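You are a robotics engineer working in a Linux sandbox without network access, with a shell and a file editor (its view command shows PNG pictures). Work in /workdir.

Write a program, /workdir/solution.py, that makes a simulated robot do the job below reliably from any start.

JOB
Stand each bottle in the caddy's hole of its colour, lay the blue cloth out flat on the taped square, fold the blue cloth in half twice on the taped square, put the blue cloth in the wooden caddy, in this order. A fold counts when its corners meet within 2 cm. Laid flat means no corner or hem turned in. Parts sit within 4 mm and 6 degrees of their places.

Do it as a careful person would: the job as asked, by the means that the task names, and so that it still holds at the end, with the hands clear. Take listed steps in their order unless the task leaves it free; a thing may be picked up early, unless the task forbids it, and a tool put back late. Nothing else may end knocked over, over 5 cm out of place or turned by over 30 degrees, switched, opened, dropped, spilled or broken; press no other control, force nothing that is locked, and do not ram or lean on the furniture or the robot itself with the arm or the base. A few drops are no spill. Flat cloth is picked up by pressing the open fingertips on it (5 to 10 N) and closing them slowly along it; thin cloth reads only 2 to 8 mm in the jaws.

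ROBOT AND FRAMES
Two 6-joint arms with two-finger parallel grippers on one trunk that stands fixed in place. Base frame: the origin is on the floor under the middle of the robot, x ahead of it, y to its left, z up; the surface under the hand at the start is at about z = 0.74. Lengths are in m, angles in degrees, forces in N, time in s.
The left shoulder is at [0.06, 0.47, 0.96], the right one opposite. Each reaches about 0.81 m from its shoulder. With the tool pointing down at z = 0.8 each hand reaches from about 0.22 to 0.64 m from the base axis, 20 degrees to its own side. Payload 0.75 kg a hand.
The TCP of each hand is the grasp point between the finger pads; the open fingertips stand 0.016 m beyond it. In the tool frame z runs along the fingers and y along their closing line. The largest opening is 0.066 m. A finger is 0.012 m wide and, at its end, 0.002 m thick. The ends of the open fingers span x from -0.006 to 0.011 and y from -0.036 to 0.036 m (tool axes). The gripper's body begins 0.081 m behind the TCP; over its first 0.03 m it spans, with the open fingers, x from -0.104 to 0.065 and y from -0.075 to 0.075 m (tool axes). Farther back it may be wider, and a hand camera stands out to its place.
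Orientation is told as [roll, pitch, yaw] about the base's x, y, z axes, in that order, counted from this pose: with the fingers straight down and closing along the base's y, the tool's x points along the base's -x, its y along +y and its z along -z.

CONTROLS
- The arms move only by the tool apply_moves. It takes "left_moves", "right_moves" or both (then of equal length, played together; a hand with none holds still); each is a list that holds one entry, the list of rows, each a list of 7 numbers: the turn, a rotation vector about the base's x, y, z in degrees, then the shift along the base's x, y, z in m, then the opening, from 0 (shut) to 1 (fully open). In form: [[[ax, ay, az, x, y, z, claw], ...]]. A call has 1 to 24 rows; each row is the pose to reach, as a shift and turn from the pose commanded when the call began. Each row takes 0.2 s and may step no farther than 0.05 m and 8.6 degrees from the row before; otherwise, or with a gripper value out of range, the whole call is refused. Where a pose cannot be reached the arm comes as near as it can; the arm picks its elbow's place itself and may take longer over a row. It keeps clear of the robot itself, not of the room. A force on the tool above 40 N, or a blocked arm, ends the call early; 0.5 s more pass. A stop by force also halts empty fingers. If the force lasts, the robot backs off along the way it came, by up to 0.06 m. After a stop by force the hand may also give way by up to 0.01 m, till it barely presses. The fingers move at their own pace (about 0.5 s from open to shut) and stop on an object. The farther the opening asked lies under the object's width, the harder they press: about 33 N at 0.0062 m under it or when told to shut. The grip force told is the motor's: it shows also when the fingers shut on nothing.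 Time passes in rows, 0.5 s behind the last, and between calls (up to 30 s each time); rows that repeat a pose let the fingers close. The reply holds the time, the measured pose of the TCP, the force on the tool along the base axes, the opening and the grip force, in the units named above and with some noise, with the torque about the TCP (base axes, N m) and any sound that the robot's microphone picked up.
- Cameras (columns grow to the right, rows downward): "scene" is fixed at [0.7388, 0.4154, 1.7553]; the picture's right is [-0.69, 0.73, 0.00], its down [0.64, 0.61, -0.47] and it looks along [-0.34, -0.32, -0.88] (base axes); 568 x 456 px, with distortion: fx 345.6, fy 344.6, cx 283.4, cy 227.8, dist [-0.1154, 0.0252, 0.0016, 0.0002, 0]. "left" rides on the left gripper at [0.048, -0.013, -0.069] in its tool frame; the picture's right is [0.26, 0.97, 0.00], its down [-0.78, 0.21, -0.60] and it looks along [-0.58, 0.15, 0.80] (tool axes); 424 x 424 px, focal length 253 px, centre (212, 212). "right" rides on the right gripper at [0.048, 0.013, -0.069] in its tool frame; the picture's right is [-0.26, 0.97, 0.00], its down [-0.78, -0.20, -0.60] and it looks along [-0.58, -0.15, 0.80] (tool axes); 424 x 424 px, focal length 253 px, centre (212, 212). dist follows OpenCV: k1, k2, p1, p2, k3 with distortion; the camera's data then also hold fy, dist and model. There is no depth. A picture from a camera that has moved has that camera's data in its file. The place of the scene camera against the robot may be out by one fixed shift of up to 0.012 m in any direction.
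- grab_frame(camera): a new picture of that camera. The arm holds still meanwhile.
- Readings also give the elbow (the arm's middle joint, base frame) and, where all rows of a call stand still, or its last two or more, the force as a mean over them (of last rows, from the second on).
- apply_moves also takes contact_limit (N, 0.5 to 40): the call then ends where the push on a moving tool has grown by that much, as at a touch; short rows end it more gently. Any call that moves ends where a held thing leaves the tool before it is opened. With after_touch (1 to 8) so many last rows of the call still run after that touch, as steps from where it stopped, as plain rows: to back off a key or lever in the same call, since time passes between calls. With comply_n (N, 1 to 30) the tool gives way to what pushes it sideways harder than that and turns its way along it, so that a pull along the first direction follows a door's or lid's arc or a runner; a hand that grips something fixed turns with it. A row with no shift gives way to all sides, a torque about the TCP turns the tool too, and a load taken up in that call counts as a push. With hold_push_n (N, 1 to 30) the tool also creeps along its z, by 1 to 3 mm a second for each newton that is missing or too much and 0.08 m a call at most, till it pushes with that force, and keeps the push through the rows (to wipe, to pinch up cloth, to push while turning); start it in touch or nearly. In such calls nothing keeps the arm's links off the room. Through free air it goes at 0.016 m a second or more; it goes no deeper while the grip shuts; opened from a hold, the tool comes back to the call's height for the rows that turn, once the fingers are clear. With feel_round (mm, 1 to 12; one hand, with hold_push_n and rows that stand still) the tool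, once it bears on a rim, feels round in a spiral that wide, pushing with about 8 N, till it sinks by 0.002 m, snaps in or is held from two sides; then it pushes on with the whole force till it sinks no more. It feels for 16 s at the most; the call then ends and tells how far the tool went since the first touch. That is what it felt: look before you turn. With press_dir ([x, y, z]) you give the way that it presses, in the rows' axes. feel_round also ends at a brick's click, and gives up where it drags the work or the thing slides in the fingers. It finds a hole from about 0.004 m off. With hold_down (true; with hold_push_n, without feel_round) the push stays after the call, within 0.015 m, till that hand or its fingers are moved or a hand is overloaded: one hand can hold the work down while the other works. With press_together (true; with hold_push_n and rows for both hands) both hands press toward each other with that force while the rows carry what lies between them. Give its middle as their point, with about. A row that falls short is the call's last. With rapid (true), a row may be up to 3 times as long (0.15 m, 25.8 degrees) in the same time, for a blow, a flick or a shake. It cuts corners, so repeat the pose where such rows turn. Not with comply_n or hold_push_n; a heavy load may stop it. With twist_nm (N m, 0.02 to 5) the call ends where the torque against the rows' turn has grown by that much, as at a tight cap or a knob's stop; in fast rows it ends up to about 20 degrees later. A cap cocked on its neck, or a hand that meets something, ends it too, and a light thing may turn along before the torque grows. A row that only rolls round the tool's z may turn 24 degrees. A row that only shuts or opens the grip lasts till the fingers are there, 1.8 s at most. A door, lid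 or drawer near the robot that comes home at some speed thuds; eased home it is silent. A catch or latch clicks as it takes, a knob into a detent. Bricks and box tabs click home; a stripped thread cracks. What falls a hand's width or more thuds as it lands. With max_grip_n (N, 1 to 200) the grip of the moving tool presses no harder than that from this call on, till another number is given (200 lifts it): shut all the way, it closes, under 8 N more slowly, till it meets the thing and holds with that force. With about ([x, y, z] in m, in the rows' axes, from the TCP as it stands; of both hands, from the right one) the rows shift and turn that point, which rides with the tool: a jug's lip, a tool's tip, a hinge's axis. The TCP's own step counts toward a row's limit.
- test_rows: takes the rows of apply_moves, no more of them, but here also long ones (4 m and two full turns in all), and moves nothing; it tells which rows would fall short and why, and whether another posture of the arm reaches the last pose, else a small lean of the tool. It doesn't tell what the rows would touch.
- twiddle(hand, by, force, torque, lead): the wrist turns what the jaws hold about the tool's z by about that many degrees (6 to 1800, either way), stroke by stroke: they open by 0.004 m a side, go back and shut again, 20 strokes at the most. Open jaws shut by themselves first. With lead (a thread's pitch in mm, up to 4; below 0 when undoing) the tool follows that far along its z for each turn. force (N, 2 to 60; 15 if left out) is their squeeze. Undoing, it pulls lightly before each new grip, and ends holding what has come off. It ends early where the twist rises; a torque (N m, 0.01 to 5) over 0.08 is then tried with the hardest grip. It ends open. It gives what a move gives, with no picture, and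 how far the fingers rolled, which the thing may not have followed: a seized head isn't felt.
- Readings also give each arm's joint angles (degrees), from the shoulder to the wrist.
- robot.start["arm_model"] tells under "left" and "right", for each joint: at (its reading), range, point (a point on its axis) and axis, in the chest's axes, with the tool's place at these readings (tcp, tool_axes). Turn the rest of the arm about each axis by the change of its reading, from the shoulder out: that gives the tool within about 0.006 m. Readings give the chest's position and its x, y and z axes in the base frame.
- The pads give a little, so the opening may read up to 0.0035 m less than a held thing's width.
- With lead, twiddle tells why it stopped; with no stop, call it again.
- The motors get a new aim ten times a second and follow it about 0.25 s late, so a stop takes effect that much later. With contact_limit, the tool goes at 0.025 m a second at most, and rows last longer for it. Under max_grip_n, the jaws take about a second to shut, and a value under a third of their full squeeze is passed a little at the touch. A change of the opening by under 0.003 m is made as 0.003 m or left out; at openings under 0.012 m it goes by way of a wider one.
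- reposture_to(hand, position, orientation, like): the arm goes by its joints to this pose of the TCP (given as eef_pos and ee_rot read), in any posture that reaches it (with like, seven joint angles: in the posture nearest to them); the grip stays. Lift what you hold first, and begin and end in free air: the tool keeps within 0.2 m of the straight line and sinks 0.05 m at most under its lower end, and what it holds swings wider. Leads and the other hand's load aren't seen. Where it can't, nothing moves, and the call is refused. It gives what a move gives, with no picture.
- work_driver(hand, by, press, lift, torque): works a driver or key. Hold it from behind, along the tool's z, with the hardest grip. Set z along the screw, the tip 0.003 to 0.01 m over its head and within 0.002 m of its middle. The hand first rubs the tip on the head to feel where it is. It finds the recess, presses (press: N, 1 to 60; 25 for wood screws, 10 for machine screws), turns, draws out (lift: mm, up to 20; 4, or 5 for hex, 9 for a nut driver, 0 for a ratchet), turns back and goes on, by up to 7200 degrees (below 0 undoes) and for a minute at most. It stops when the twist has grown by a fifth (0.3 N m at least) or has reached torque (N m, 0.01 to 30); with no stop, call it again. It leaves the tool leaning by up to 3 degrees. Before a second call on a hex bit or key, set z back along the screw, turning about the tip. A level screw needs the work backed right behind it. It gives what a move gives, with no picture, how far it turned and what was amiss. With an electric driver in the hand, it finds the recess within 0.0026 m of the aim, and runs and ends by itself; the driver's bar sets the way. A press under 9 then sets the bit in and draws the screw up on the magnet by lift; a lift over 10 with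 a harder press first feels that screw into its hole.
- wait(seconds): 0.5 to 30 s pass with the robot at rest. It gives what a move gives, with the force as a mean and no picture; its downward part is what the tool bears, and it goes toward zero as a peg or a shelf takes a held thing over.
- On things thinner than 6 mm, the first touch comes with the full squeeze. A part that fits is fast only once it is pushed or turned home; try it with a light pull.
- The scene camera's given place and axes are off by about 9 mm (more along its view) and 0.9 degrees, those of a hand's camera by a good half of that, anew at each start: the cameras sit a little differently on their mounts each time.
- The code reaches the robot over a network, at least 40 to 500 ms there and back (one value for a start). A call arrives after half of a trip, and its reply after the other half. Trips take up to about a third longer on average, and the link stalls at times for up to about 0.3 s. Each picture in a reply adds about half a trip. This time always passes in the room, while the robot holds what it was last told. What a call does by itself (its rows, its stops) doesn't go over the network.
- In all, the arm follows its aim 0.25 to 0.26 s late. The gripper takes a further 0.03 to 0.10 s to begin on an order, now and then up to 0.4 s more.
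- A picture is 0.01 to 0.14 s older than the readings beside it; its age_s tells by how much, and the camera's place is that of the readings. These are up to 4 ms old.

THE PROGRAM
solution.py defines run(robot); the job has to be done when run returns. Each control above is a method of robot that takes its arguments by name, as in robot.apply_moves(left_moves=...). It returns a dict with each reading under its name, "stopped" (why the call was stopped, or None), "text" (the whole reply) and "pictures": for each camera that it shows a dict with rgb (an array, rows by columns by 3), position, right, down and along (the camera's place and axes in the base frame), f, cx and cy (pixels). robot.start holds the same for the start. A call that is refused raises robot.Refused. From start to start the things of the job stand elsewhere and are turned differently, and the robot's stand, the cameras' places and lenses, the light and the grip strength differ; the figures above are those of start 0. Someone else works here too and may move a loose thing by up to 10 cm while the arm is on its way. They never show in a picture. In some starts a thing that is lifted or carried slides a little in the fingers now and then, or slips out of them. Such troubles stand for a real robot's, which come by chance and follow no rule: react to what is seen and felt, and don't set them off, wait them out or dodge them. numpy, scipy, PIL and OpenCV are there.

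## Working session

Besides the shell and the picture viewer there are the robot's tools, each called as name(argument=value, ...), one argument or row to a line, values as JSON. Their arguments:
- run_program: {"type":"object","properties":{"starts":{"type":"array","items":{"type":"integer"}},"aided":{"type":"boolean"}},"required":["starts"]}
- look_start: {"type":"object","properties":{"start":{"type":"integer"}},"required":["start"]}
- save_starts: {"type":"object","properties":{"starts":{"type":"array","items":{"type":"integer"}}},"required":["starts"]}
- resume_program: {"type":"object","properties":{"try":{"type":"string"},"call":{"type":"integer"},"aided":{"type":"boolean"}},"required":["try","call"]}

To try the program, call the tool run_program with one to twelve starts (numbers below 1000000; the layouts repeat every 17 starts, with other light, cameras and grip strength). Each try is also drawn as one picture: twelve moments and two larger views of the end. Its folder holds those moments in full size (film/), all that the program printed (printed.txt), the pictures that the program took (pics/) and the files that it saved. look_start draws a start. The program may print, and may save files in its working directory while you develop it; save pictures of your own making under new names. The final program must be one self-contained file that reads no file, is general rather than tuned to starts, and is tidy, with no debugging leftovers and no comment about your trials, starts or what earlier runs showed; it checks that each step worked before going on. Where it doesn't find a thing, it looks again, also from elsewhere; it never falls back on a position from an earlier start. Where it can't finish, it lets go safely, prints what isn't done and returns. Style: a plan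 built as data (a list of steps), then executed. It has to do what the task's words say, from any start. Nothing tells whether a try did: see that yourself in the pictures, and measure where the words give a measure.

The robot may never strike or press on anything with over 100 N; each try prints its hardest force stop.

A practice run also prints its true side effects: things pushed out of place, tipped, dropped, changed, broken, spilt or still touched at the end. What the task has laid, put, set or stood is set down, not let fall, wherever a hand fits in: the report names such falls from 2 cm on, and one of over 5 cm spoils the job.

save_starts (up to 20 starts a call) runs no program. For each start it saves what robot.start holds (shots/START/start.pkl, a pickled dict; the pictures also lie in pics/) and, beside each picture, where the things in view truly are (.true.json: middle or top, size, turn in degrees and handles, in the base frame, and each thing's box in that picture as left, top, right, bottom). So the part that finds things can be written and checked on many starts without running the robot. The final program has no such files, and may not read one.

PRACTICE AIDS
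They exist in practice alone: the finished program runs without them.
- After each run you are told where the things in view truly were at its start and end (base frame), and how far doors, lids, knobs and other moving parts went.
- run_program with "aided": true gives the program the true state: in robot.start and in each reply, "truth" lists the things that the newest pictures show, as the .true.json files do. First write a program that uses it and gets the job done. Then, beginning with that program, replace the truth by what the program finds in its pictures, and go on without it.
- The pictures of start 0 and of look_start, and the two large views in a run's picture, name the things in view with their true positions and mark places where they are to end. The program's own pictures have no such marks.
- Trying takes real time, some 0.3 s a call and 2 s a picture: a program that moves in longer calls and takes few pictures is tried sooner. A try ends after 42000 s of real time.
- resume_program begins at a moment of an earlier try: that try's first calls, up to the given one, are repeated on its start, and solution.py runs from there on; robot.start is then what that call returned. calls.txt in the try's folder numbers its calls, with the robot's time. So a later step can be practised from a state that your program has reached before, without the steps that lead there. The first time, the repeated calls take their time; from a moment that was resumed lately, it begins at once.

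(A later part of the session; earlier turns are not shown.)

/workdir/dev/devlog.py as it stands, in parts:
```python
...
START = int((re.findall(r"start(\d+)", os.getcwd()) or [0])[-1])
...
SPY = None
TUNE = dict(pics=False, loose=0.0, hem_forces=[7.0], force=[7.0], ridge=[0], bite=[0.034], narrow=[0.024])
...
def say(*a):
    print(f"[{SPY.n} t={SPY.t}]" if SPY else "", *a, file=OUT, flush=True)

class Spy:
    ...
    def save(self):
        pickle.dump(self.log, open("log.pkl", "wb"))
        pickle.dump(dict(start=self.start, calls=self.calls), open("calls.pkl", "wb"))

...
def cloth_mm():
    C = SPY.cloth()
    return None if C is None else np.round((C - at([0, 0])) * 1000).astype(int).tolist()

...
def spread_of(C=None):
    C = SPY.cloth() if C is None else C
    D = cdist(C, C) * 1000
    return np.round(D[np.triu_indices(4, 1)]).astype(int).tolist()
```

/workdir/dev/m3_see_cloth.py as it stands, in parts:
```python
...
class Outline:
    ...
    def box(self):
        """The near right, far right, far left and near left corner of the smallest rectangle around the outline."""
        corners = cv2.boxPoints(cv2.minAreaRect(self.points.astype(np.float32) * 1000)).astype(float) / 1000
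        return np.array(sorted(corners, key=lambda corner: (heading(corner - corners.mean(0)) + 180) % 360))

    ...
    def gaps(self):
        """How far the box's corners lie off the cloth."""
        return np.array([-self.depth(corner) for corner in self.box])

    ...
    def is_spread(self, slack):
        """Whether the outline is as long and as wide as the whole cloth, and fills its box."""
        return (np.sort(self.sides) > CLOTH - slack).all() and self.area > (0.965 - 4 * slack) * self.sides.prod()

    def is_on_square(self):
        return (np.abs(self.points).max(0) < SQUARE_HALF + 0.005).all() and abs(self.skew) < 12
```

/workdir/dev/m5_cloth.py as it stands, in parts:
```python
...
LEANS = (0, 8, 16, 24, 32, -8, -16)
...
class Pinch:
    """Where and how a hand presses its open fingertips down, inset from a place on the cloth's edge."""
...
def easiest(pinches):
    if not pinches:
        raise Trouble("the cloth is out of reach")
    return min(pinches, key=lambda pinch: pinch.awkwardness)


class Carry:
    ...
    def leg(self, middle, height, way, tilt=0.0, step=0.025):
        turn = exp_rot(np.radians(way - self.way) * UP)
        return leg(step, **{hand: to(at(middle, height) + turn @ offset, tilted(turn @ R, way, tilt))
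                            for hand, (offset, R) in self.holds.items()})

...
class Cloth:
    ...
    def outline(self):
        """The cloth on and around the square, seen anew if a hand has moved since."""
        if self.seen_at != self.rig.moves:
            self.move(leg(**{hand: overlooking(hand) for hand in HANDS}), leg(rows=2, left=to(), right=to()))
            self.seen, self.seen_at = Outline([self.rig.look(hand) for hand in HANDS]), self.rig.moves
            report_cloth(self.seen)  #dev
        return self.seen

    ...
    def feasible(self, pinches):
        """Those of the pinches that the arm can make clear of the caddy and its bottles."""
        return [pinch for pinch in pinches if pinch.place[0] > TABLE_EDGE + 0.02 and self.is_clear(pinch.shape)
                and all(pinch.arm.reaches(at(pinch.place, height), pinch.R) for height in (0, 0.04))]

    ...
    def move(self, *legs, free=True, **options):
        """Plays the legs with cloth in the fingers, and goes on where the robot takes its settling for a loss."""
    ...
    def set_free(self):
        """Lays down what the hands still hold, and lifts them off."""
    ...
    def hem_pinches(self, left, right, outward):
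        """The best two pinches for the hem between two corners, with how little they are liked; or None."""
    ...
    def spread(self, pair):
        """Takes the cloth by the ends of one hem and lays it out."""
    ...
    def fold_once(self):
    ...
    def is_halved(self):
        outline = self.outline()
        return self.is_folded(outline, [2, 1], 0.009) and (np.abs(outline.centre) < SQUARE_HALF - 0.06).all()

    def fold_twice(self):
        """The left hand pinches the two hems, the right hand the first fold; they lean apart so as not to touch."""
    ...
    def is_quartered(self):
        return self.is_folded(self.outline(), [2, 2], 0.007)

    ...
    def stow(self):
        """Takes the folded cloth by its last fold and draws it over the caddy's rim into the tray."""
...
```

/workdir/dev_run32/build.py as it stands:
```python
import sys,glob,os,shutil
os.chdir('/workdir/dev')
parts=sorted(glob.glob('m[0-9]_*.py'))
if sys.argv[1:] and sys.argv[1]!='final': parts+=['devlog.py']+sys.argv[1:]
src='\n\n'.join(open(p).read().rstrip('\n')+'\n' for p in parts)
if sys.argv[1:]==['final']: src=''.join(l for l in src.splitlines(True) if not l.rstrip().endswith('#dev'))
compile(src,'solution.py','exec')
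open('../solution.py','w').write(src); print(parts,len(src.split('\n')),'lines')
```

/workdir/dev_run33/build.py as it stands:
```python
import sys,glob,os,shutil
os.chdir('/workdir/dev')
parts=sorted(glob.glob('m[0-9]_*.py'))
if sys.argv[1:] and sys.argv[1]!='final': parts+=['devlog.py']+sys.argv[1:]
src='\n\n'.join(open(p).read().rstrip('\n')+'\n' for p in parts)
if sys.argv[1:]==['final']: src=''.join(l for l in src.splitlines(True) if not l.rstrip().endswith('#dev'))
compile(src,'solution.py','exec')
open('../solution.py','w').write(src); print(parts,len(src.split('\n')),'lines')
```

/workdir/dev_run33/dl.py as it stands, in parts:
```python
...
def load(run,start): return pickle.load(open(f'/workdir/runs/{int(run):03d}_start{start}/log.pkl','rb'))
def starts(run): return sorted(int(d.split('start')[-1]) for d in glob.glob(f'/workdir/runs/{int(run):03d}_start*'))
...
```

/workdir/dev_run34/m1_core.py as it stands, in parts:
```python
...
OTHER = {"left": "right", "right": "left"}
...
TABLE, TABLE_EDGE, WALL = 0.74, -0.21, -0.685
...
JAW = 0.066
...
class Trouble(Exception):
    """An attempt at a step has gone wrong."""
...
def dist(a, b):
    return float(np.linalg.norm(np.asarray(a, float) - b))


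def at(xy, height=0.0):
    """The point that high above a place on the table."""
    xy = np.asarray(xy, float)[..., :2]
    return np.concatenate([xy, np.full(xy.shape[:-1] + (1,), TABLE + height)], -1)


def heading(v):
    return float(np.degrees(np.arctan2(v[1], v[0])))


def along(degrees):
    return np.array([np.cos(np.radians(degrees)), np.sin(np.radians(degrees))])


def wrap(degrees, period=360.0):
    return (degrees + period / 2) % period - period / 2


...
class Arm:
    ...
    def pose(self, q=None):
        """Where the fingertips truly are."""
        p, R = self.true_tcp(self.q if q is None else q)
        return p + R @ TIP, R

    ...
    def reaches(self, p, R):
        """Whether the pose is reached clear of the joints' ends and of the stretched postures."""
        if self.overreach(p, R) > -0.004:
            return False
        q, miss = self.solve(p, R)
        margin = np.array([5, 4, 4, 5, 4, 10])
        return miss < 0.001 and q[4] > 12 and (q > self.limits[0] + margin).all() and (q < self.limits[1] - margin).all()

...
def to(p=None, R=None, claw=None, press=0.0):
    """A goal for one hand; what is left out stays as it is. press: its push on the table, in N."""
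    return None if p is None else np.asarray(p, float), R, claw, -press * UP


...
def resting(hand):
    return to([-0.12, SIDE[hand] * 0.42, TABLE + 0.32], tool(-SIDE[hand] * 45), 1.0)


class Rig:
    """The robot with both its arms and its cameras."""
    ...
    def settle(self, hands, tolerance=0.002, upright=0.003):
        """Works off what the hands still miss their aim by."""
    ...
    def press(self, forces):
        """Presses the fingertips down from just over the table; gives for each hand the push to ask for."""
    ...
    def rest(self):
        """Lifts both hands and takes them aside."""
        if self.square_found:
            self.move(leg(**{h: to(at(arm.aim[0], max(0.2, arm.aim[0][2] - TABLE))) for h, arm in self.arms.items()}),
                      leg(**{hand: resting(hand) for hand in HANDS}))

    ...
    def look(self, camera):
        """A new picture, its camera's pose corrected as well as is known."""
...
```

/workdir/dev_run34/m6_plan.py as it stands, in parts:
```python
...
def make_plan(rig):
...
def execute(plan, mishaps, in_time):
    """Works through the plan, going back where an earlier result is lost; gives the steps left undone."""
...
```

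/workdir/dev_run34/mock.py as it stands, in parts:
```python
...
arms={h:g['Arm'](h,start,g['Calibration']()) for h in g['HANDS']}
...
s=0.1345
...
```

```bash
cd /workdir/dev; cat > e16.py <<'EOF'
def inside_look(cloth, corner, outward):
    options = [(abs(turn), p) for arm in cloth.arms.values() for turn in (0, -15, 15, -30, 30, -45, 45)
               for p in cloth.feasible([Pinch(arm, corner, along(heading(outward) + turn), 0.1, JAW, heading(outward) + turn, 30, 1)])]
    if not options:
        return say("   no inside look")
    turn, p = min(options, key=lambda o: o[0] + 10 * o[1].awkwardness)
    cloth.move(leg(**{OTHER[p.hand]: resting(OTHER[p.hand])}), leg(**{p.hand: to(at(p.place, 0.12), p.R, 1.0)}), leg(**{p.hand: to(at(p.place, 0.048))}), leg(**{p.hand: to()}))
    cloth.rig.look(p.hand, "inside"); SPY.log[-1]["corner"] = (corner, outward)
    cloth.move(leg(**{p.hand: to(at(p.place, 0.12))}))

def iron(cloth, corner, outward, rng):
    options = [(abs(turn) / 30 + (30 - abs(lean)) / 20 + p.awkwardness - abs(lean) / 20, p)
               for arm, turn, lean in product(cloth.arms.values(), (0, -22, 22, -45, 45), (30, 20, -24, -16))
               for p in cloth.feasible([Pinch(arm, corner, outward, 0.02, 0.0, heading(lean * outward) + turn, lean, 1)])
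               if arm.reaches(at(corner), p.R)]
    if not options:
        raise Trouble("no iron pose")
    p = min(options, key=lambda o: o[0])[1]
    low, hold = 0.0052 * np.sin(np.radians(abs(p.lean))), int(rng.choice([2, 2, 20]))
    ahead = 0.0045 * np.sign(p.lean) * along(p.yaw)
    def goal(inset, height, push=0.0):
        return {p.hand: to(at(corner + ahead - inset * outward, low + height), p.R, 0.0, push)}
    say("IRON", p.hand, "lean", p.lean, "turn", round(wrap(p.yaw - heading(p.lean * outward))), "hold", hold)
    cloth.move(leg(**{OTHER[p.hand]: resting(OTHER[p.hand])}), leg(**goal(0.065, 0.08)), leg(0.02, **goal(0.055, 0.0065)))
    cloth.rig.settle([p.hand], 0.003)
    cloth.move(leg(0.012, **goal(0.006, 0.006)), leg(**goal(0.006, 0.006)), free=False)
    say("   stroked", np.round((p.arm.pose()[0] - p.arm.aim[0]) * 1000, 1), p.arm.force)
    cloth.move(leg(**goal(0.006, 0.001)), leg(rows=2, **goal(0.006, 0.001, 5)), leg(rows=hold, **goal(0.006, 0.001, 5)), free=False)
    cloth.rig.look(p.hand, "dab"); say("   dab", cloth_mm(), np.round((p.arm.pose()[0] - p.arm.aim[0]) * 1000, 1), p.arm.force)
    cloth.move(leg(0.012, **goal(0.0, 0.03)), leg(**goal(0.0, 0.1)), free=False)

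def counter(cloth, corner, outward, rng):
    w, share, back = float(rng.choice([0.024, 0.034])), float(rng.choice([0.3, 0.55])), bool(rng.random() < 0.5)
    p = easiest(cloth.feasible(Pinch(arm, corner, outward, 0.006 + w / 2, w, heading(outward) - 90 * sense, lean, 1)
                               for arm, sense, lean in product(cloth.arms.values(), (1, -1), LEANS)))
    ahead = 0.0045 * np.sign(p.lean) * along(p.yaw)
    def goal(inset, height, shut=0.0, push=0.0):
        return {p.hand: to(at(p.place + ahead - inset * outward, height), p.R, (1 - shut) * w / JAW, push)}
    say("COUNTER", p.hand, "lean", p.lean, "w", w, "share", share, "back", back)
    cloth.move(leg(**{OTHER[p.hand]: resting(OTHER[p.hand])}), leg(**goal(0.016, 0.08)), leg(0.02, **goal(0.016, 0.018)))
    cloth.rig.settle([p.hand])
    cloth.move(leg(0.008, **goal(0.002, 0.005)), leg(**goal(0, 0.001)), free=False)
    push = cloth.rig.press({p.hand: 4.0})[p.hand]
    cloth.rig.look(p.hand, "cb0"); say("   cb0", cloth_mm(), np.round((p.arm.pose()[0] - p.arm.aim[0]) * 1000, 1))
    cloth.move(leg(rows=3, **goal(0, 0.001, share, push)), leg(rows=2, **goal(0, 0.001, share, push)), free=False, max_grip_n=200)
    cloth.rig.look(p.hand, "cb1"); say("   cb1", cloth_mm(), p.arm.opening)
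    shut = 0.0 if back else share
    cloth.move(leg(rows=3 if back else 1, **goal(0, 0.001, shut, push)), leg(**goal(0, 0.001, shut, push)), leg(0.015, **goal(0, 0.03, shut)), leg(**goal(0, 0.1, shut)), free=False)

def corner_state(cloth, k):
    o = cloth.outline()
    C = SPY.cloth()
    apex, outward = o.apex(k)
    i = int(np.argmin(np.linalg.norm(C[:, :2] - o.box[k], axis=1)))
    state = dict(k=k, i=i, gap=round(o.gaps[k] * 1000), back=round(float((apex - C[i, :2]) @ outward) * 1000), z=round((C[i, 2] - TABLE) * 1000))
    return state, apex, outward

def treat(cloth, rng, mishaps):
    for k in range(4):
        try:
            state, apex, outward = corner_state(cloth, k)
            say("CORNER", state)
            if state["gap"] >= 10 or state["z"] >= 9:
                inside_look(cloth, apex, outward)
            if state["z"] >= 9 or os.environ.get("V"):
                iron(cloth, apex, outward, rng)
                state, apex, outward = corner_state(cloth, k)
                say("IRONED", state)
            if state["z"] >= 8 or os.environ.get("V"):
                counter(cloth, apex, outward, rng)
                say("COUNTERED", corner_state(cloth, k)[0])
        except mishaps as mishap:
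            say("MISHAP treat", mishap)
            with suppress(*mishaps):
                cloth.rig.rest()
    SPY.save()

@harness
def run(robot):
    t0 = time.time()
    TUNE.update(pics=True, loose=0.012, force=[7.0], ridge=[0, 0, 1, 2], narrow=[0.02, 0.026])
    rig, mishaps = Rig(robot), (Trouble, robot.Refused)
    plan, rng = make_plan(rig), np.random.default_rng(START)
    bottles, cloth = plan[1].is_done.__self__, plan[2].is_done.__self__
    limit = 8400
    left = lambda: limit - (time.time() - t0)
    in_time = lambda: left() > 0
    roughly_flat = lambda: cloth.outline().found and cloth.outline().is_spread(0.012) and cloth.outline().is_on_square()
    if execute(plan[:2], mishaps, in_time):
        return
    while left() > 900:
        if execute([plan[2]._replace(is_done=roughly_flat)], mishaps, lambda: left() > 500):
            break
        treat(cloth, rng, mishaps)
        with suppress(*mishaps):
            states = [corner_state(cloth, k)[0] for k in range(4)]
            if left() > 1500 and (any(s["gap"] >= 15 and s["z"] < 5 for s in states) or os.environ.get("V")):
                o = cloth.outline()
                near = [min(o.vertices, key=lambda v: dist(v.place, o.box[k])) for k in (3, 0)]
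                for v, k in zip(near, (3, 0)):
                    v.place = o.apex(k)[0]
                best = cloth.hem_pinches(*near, along(heading(near[1].place - near[0].place) - 90))
                say("FLIP", bool(best))
                if best:
                    try:
                        cloth.spread(best[1])
                    except mishaps as mishap:
                        say("MISHAP flip", mishap); cloth.set_free()
                    if not roughly_flat():
                        continue
                    treat(cloth, rng, mishaps)
        cloth.flat_sides = cloth.outline().sides
        if execute([plan[2]._replace(is_done=roughly_flat, tries=0), plan[3], plan[4]._replace(tries=4)][1:][:1] and [plan[3]._replace(builds_on_last=False, tries=2, act=lambda: cloth.fold_once() if roughly_flat() else None)], mishaps, lambda: left() > -300):
            continue
        execute([plan[4]._replace(builds_on_last=False, tries=4, act=lambda: cloth.fold_twice() if cloth.is_halved() else None)], mishaps, lambda: left() > -600)
        if cloth.is_quartered() and (left() < 2400 or max(spread_of()) <= 20 and rng.random() < 0.5 or os.environ.get("V")):
            execute([plan[5]._replace(builds_on_last=False, tries=2, act=lambda: cloth.stow() if cloth.is_quartered() else None)], mishaps, lambda: left() > -700)
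        say("AGAIN")
        if os.environ.get("V"):
            break
    rig.rest()
EOF
sed -i 's/if execute(\[plan\[2\]._replace(is_done=roughly_flat, tries=0), plan\[3\], plan\[4\]._replace(tries=4)\]\[1:\]\[:1\] and \[plan\[3\]/if execute([plan[3]/' e16.py
python3 build.py e16.py; time V=1 python3 mock.py 2>&1 | grep -v -E "settle|press \{" | cut -c1-200 | tail -75
```

```text
['m1_core.py', 'm2_see_bottles.py', 'm3_see_cloth.py', 'm4_bottles.py', 'm5_cloth.py', 'm6_plan.py', 'devlog.py', 'e16.py'] 2378 lines
[315 t=473.6] COUNTERED {'k': 0, 'i': 0, 'gap': 2, 'back': -2, 'z': 0}
[315 t=473.6] CORNER {'k': 1, 'i': 1, 'gap': 2, 'back': -2, 'z': 0}
[315 t=473.6] IRON right lean 30 turn 22 hold 2
[318 t=483.1]    stroked [ 0.2 -0.1  0.1] [0 0 0]
[320 t=484.8]    dab [[-145, -134, 0], [124, -134, 0], [124, 134, 0], [-145, 134, 0]] [-3.8 -3.2 -3.6] [0.     0.     5.2939]
[324 t=491.2] SURVEY open 0.31 [[-145, -134, 0], [124, -134, 0], [124, 134, 0], [-145, 134, 0]] area 1.01 [[269, 268], 0, [2, 2, 3, 3]]
[324 t=491.2] IRONED {'k': 1, 'i': 1, 'gap': 2, 'back': -2, 'z': 0}
[324 t=491.2] COUNTER right lean 8 w 0.034 share 0.3 back False
[329 t=501.2]    cb0 [[-145, -134, 0], [124, -134, 0], [124, 134, 0], [-145, 134, 0]] [-2.7 -2.1 -1. ]
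[331 t=503.3]    cb1 [[-145, -134, 0], [124, -134, 0], [124, 134, 0], [-145, 134, 0]] 0.0238
[335 t=508.3] SURVEY open 0.31 [[-145, -134, 0], [124, -134, 0], [124, 134, 0], [-145, 134, 0]] area 1.01 [[269, 268], 0, [2, 2, 2, 4]]
[335 t=508.3] COUNTERED {'k': 1, 'i': 1, 'gap': 2, 'back': -2, 'z': 0}
[335 t=508.3] CORNER {'k': 2, 'i': 2, 'gap': 2, 'back': -2, 'z': 0}
[335 t=508.3] IRON left lean 30 turn -22 hold 20
[338 t=517.8]    stroked [ 0.1  0.2 -0.7] [0 0 0]
[340 t=523.1]    dab [[-145, -134, 0], [124, -134, 0], [124, 134, 0], [-145, 134, 0]] [-3.7  3.  -3.7] [0.     0.     5.3089]
[344 t=529.5] SURVEY open 0.31 [[-145, -134, 0], [124, -134, 0], [124, 134, 0], [-145, 134, 0]] area 1.01 [[269, 268], 0, [2, 3, 3, 2]]
[344 t=529.5] IRONED {'k': 2, 'i': 2, 'gap': 3, 'back': -2, 'z': 0}
[344 t=529.5] COUNTER left lean 8 w 0.024 share 0.3 back False
[349 t=539.5]    cb0 [[-145, -134, 0], [124, -134, 0], [124, 134, 0], [-145, 134, 0]] [-2.7  2.1 -1.1]
[351 t=541.6]    cb1 [[-145, -134, 0], [124, -134, 0], [124, 134, 0], [-145, 134, 0]] 0.0168
[355 t=546.6] SURVEY open 0.31 [[-145, -134, 0], [124, -134, 0], [124, 134, 0], [-145, 134, 0]] area 1.01 [[269, 268], 0, [3, 3, 3, 3]]
[355 t=546.6] COUNTERED {'k': 2, 'i': 2, 'gap': 3, 'back': -2, 'z': 0}
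[355 t=546.6] CORNER {'k': 3, 'i': 3, 'gap': 3, 'back': -2, 'z': 0}
[355 t=546.6] IRON left lean -24 turn 0 hold 20
[357 t=554.0]    stroked [-0.7  0.7 -2. ] [0 0 0]
[359 t=559.3]    dab [[-145, -134, 0], [124, -134, 0], [124, 134, 0], [-145, 134, 0]] [-3.2  4.2 -3.2] [0.     0.     3.8166]
[363 t=564.1] SURVEY open 0.31 [[-145, -134, 0], [124, -134, 0], [124, 134, 0], [-145, 134, 0]] area 1.01 [[269, 268], 0, [2, 2, 3, 3]]
[363 t=564.1] IRONED {'k': 3, 'i': 3, 'gap': 3, 'back': -2, 'z': 0}
[363 t=564.1] COUNTER left lean 0 w 0.024 share 0.3 back True
[369 t=574.8]    cb0 [[-145, -134, 0], [124, -134, 0], [124, 134, 0], [-145, 134, 0]] [-3.3  4.9 -1.1]
[371 t=576.9]    cb1 [[-145, -134, 0], [124, -134, 0], [124, 134, 0], [-145, 134, 0]] 0.0168
[375 t=582.1] SURVEY open 0.31 [[-145, -134, 0], [124, -134, 0], [124, 134, 0], [-145, 134, 0]] area 1.01 [[269, 268], 0, [3, 3, 3, 3]]
[375 t=582.1] COUNTERED {'k': 3, 'i': 3, 'gap': 3, 'back': -2, 'z': 0}
[375 t=582.1]    excess [2, 1] [133.5   0.9] fill 0.985 gaps [3. 3. 3. 3.]
[375 t=582.1] FOLD 1 Q
[377 t=585.4]    edge shift left [0.001]
[378 t=585.4]    edge shift right [0.001]
[385 t=595.7]    shut left lean 16 op 3.5 grip 10 off [-8.8  7.7  0. ] slid [-0. -0.] F 9.206757004456964 9.20675323302824
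[385 t=595.7]    shut right lean 16 op 3.5 grip 10 off [-9.3 -8.   0. ] slid [-0.9 -0.8] F 9.396900467373223 9.681643572688056
[387 t=597.0]    hold left op 3.5 grip 10 corners at [287, 295, 146, 129]
[388 t=597.0]    hold right op 3.5 grip 10 corners at [127, 147, 297, 287]
[391 t=608.9]    set [[-145, -134, 0], [124, -134, 0], [124, 134, 0], [-145, 134, 0]] [269, 380, 269, 269, 380, 269] tilt [[-18.0, -16.0], [-16.0, 24.0]]
[395 t=614.1] SURVEY open 0.31 [[-166, -123, 0], [-166, -123, 0], [-65, 128, 0], [-65, 128, 0]] area 0.49 [[130, 269], -22, [4, 4, 3, 4]]
[395 t=614.1]    excess [2, 1] [-4.6  0.6] fill 0.98 gaps [4. 4. 3. 4.]
[395 t=614.1] DONE fold the cloth in half
[395 t=614.1]    excess [2, 2] [ -4.2 134.1] fill 0.98 gaps [4. 4. 3. 4.]
[395 t=614.1]    excess [2, 1] [-4.6  0.6] fill 0.98 gaps [4. 4. 3. 4.]
[395 t=614.1] FOLD 2 [-0.115  0.002] [ 0.005 -0.046] -22 lean -8 ridge (0.02, 0.062) force 7.0 narrow 0.02
[397 t=619.0]    edge shift left [-0.]
[398 t=619.0]    edge shift right [-0.001]
[408 t=629.4]    risen [[-1.2, 4.3, 2.8], [-4.2, -4.6, 3.2]] [np.int64(0), np.int64(0)]
[409 t=630.5]    risen [[0.5, -3.0, 7.7], [3.6, 4.0, 11.6]] [np.int64(0), np.int64(0)]
[412 t=632.6]    shut left lean 30 op 3.5 grip 10 off [-3.6  8.1  0.1] slid [ 4.1 -9.9] F 8.313336864485496 0
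[412 t=632.6]    shut right lean -8 op 3.5 grip 10 off [-7.2 -8.1 -0. ] slid [8.5 9.7] F 9.232030305065095 0
[416 t=634.5]    hold left op 3.5 grip 10 corners at [138, 138, 141, 141]
[417 t=634.5]    hold right op 3.5 grip 10 corners at [176, 176, 174, 174]
[421 t=647.1]    set [[-166, -123, 0], [-166, -123, 0], [-65, 128, 0], [-65, 128, 0]] [0, 270, 270, 270, 270, 0] tilt [[-21.0, -30.0], [-22.0, 13.0]]
[426 t=656.4] SURVEY open 0.31 [[-119, -65, 0], [19, -65, 0], [19, 65, 0], [-119, 65, 0]] area 0.25 [[138, 128], 0, [2, 2, 2, 1]]
[426 t=656.4]    excess [2, 2] [-6.   3.4] fill 0.984 gaps [2. 2. 2. 1.]
[426 t=656.4] DONE fold the cloth in half again
[426 t=656.4]    excess [2, 2] [-6.   3.4] fill 0.984 gaps [2. 2. 2. 1.]
[426 t=656.4]    excess [2, 2] [-6.   3.4] fill 0.984 gaps [2. 2. 2. 1.]
[426 t=656.4] STOW
[433 t=668.2]    bite 0.034
[435 t=672.3]    edge shift right [-0.001]
[443 t=681.7]    shut right lean 16 op 3.5 grip 10 off [-8.7 -9.8  0. ] slid [-15.7   6.6] F 10.0992811312383 0
[446 t=683.2]    hold right op 3.5 grip 10 corners at [119, 76, 82, 123]
[449 t=690.0]    hang [[-119, -65, 0], [19, -65, 0], [19, 65, 0], [-119, 65, 0]] [138, 190, 130, 130, 190, 138]
[450 t=694.5]    set [[-119, -65, 0], [19, -65, 0], [19, 65, 0], [-119, 65, 0]] [138, 190, 130, 130, 190, 138] tilt [[16.0, 29.0]]
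[456 t=707.5] END [[-20, -415, 0], [110, -415, 0], [110, -285, 0], [-20, -285, 0]] [130, 184, 130, 130, 184, 130] (array([0.126, 0.122]), array([0.002, 0.002, 0.002, 0.001]))
[459 t=714.7]    excess [2, 2] [-12.4  -8.9] fill 0.99 gaps [2. 2. 2. 1.]
[459 t=714.7] DONE put the cloth in the caddy
[459 t=714.7] AGAIN
[460 t=720.6] real seconds 61
real	1m1.738s
user	0m59.251s
sys	0m2.629s
```

```bash
cd /workdir/dev; V=1 python3 mock.py 2>&1 | grep -E "MISHAP|Trace|Error|FLIP|no inside|out of reach|IRON |COUNTER " | cut -c1-200 | head -30; python3 - <<'EOF'
from dl import *
Z=[]
for s in starts(33):
    for e in load(33,s):
        if e['tag']=='up': Z.append((e['cam']=='left',(e['hands'][e['cam']][0][2]-TABLE)*1000-26))
Z=np.array(Z)
for k in (0,1): print(k,np.round(np.percentile(Z[Z[:,0]==k,1],[2,10,25,50,75,90,98]),1))
EOF
```

```text
[194 t=274.0] IRON right lean -24 turn 0 hold 20
[203 t=292.8] COUNTER right lean 0 w 0.034 share 0.55 back True
[215 t=310.8] IRON right lean 30 turn 22 hold 2
[224 t=328.4] COUNTER right lean 8 w 0.024 share 0.3 back False
[235 t=345.5] IRON left lean 30 turn -22 hold 2
[244 t=363.1] COUNTER left lean 8 w 0.034 share 0.55 back False
[255 t=380.2] IRON left lean -24 turn 0 hold 2
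[263 t=394.1] COUNTER left lean 0 w 0.034 share 0.55 back False
[275 t=411.7] FLIP True
[295 t=442.1] IRON right lean -24 turn 0 hold 2
[303 t=456.0] COUNTER right lean 0 w 0.034 share 0.55 back False
[315 t=473.6] IRON right lean 30 turn 22 hold 2
[324 t=491.2] COUNTER right lean 8 w 0.034 share 0.3 back False
[335 t=508.3] IRON left lean 30 turn -22 hold 20
[344 t=529.5] COUNTER left lean 8 w 0.024 share 0.3 back False
[355 t=546.6] IRON left lean -24 turn 0 hold 20
[363 t=564.1] COUNTER left lean 0 w 0.024 share 0.3 back True
0 [-13.6 -11.   -9.3  -7.3  -5.2  -4.1  -3. ]
1 [-12.7 -10.4  -9.   -7.1  -5.5  -3.8  -2.5]
```

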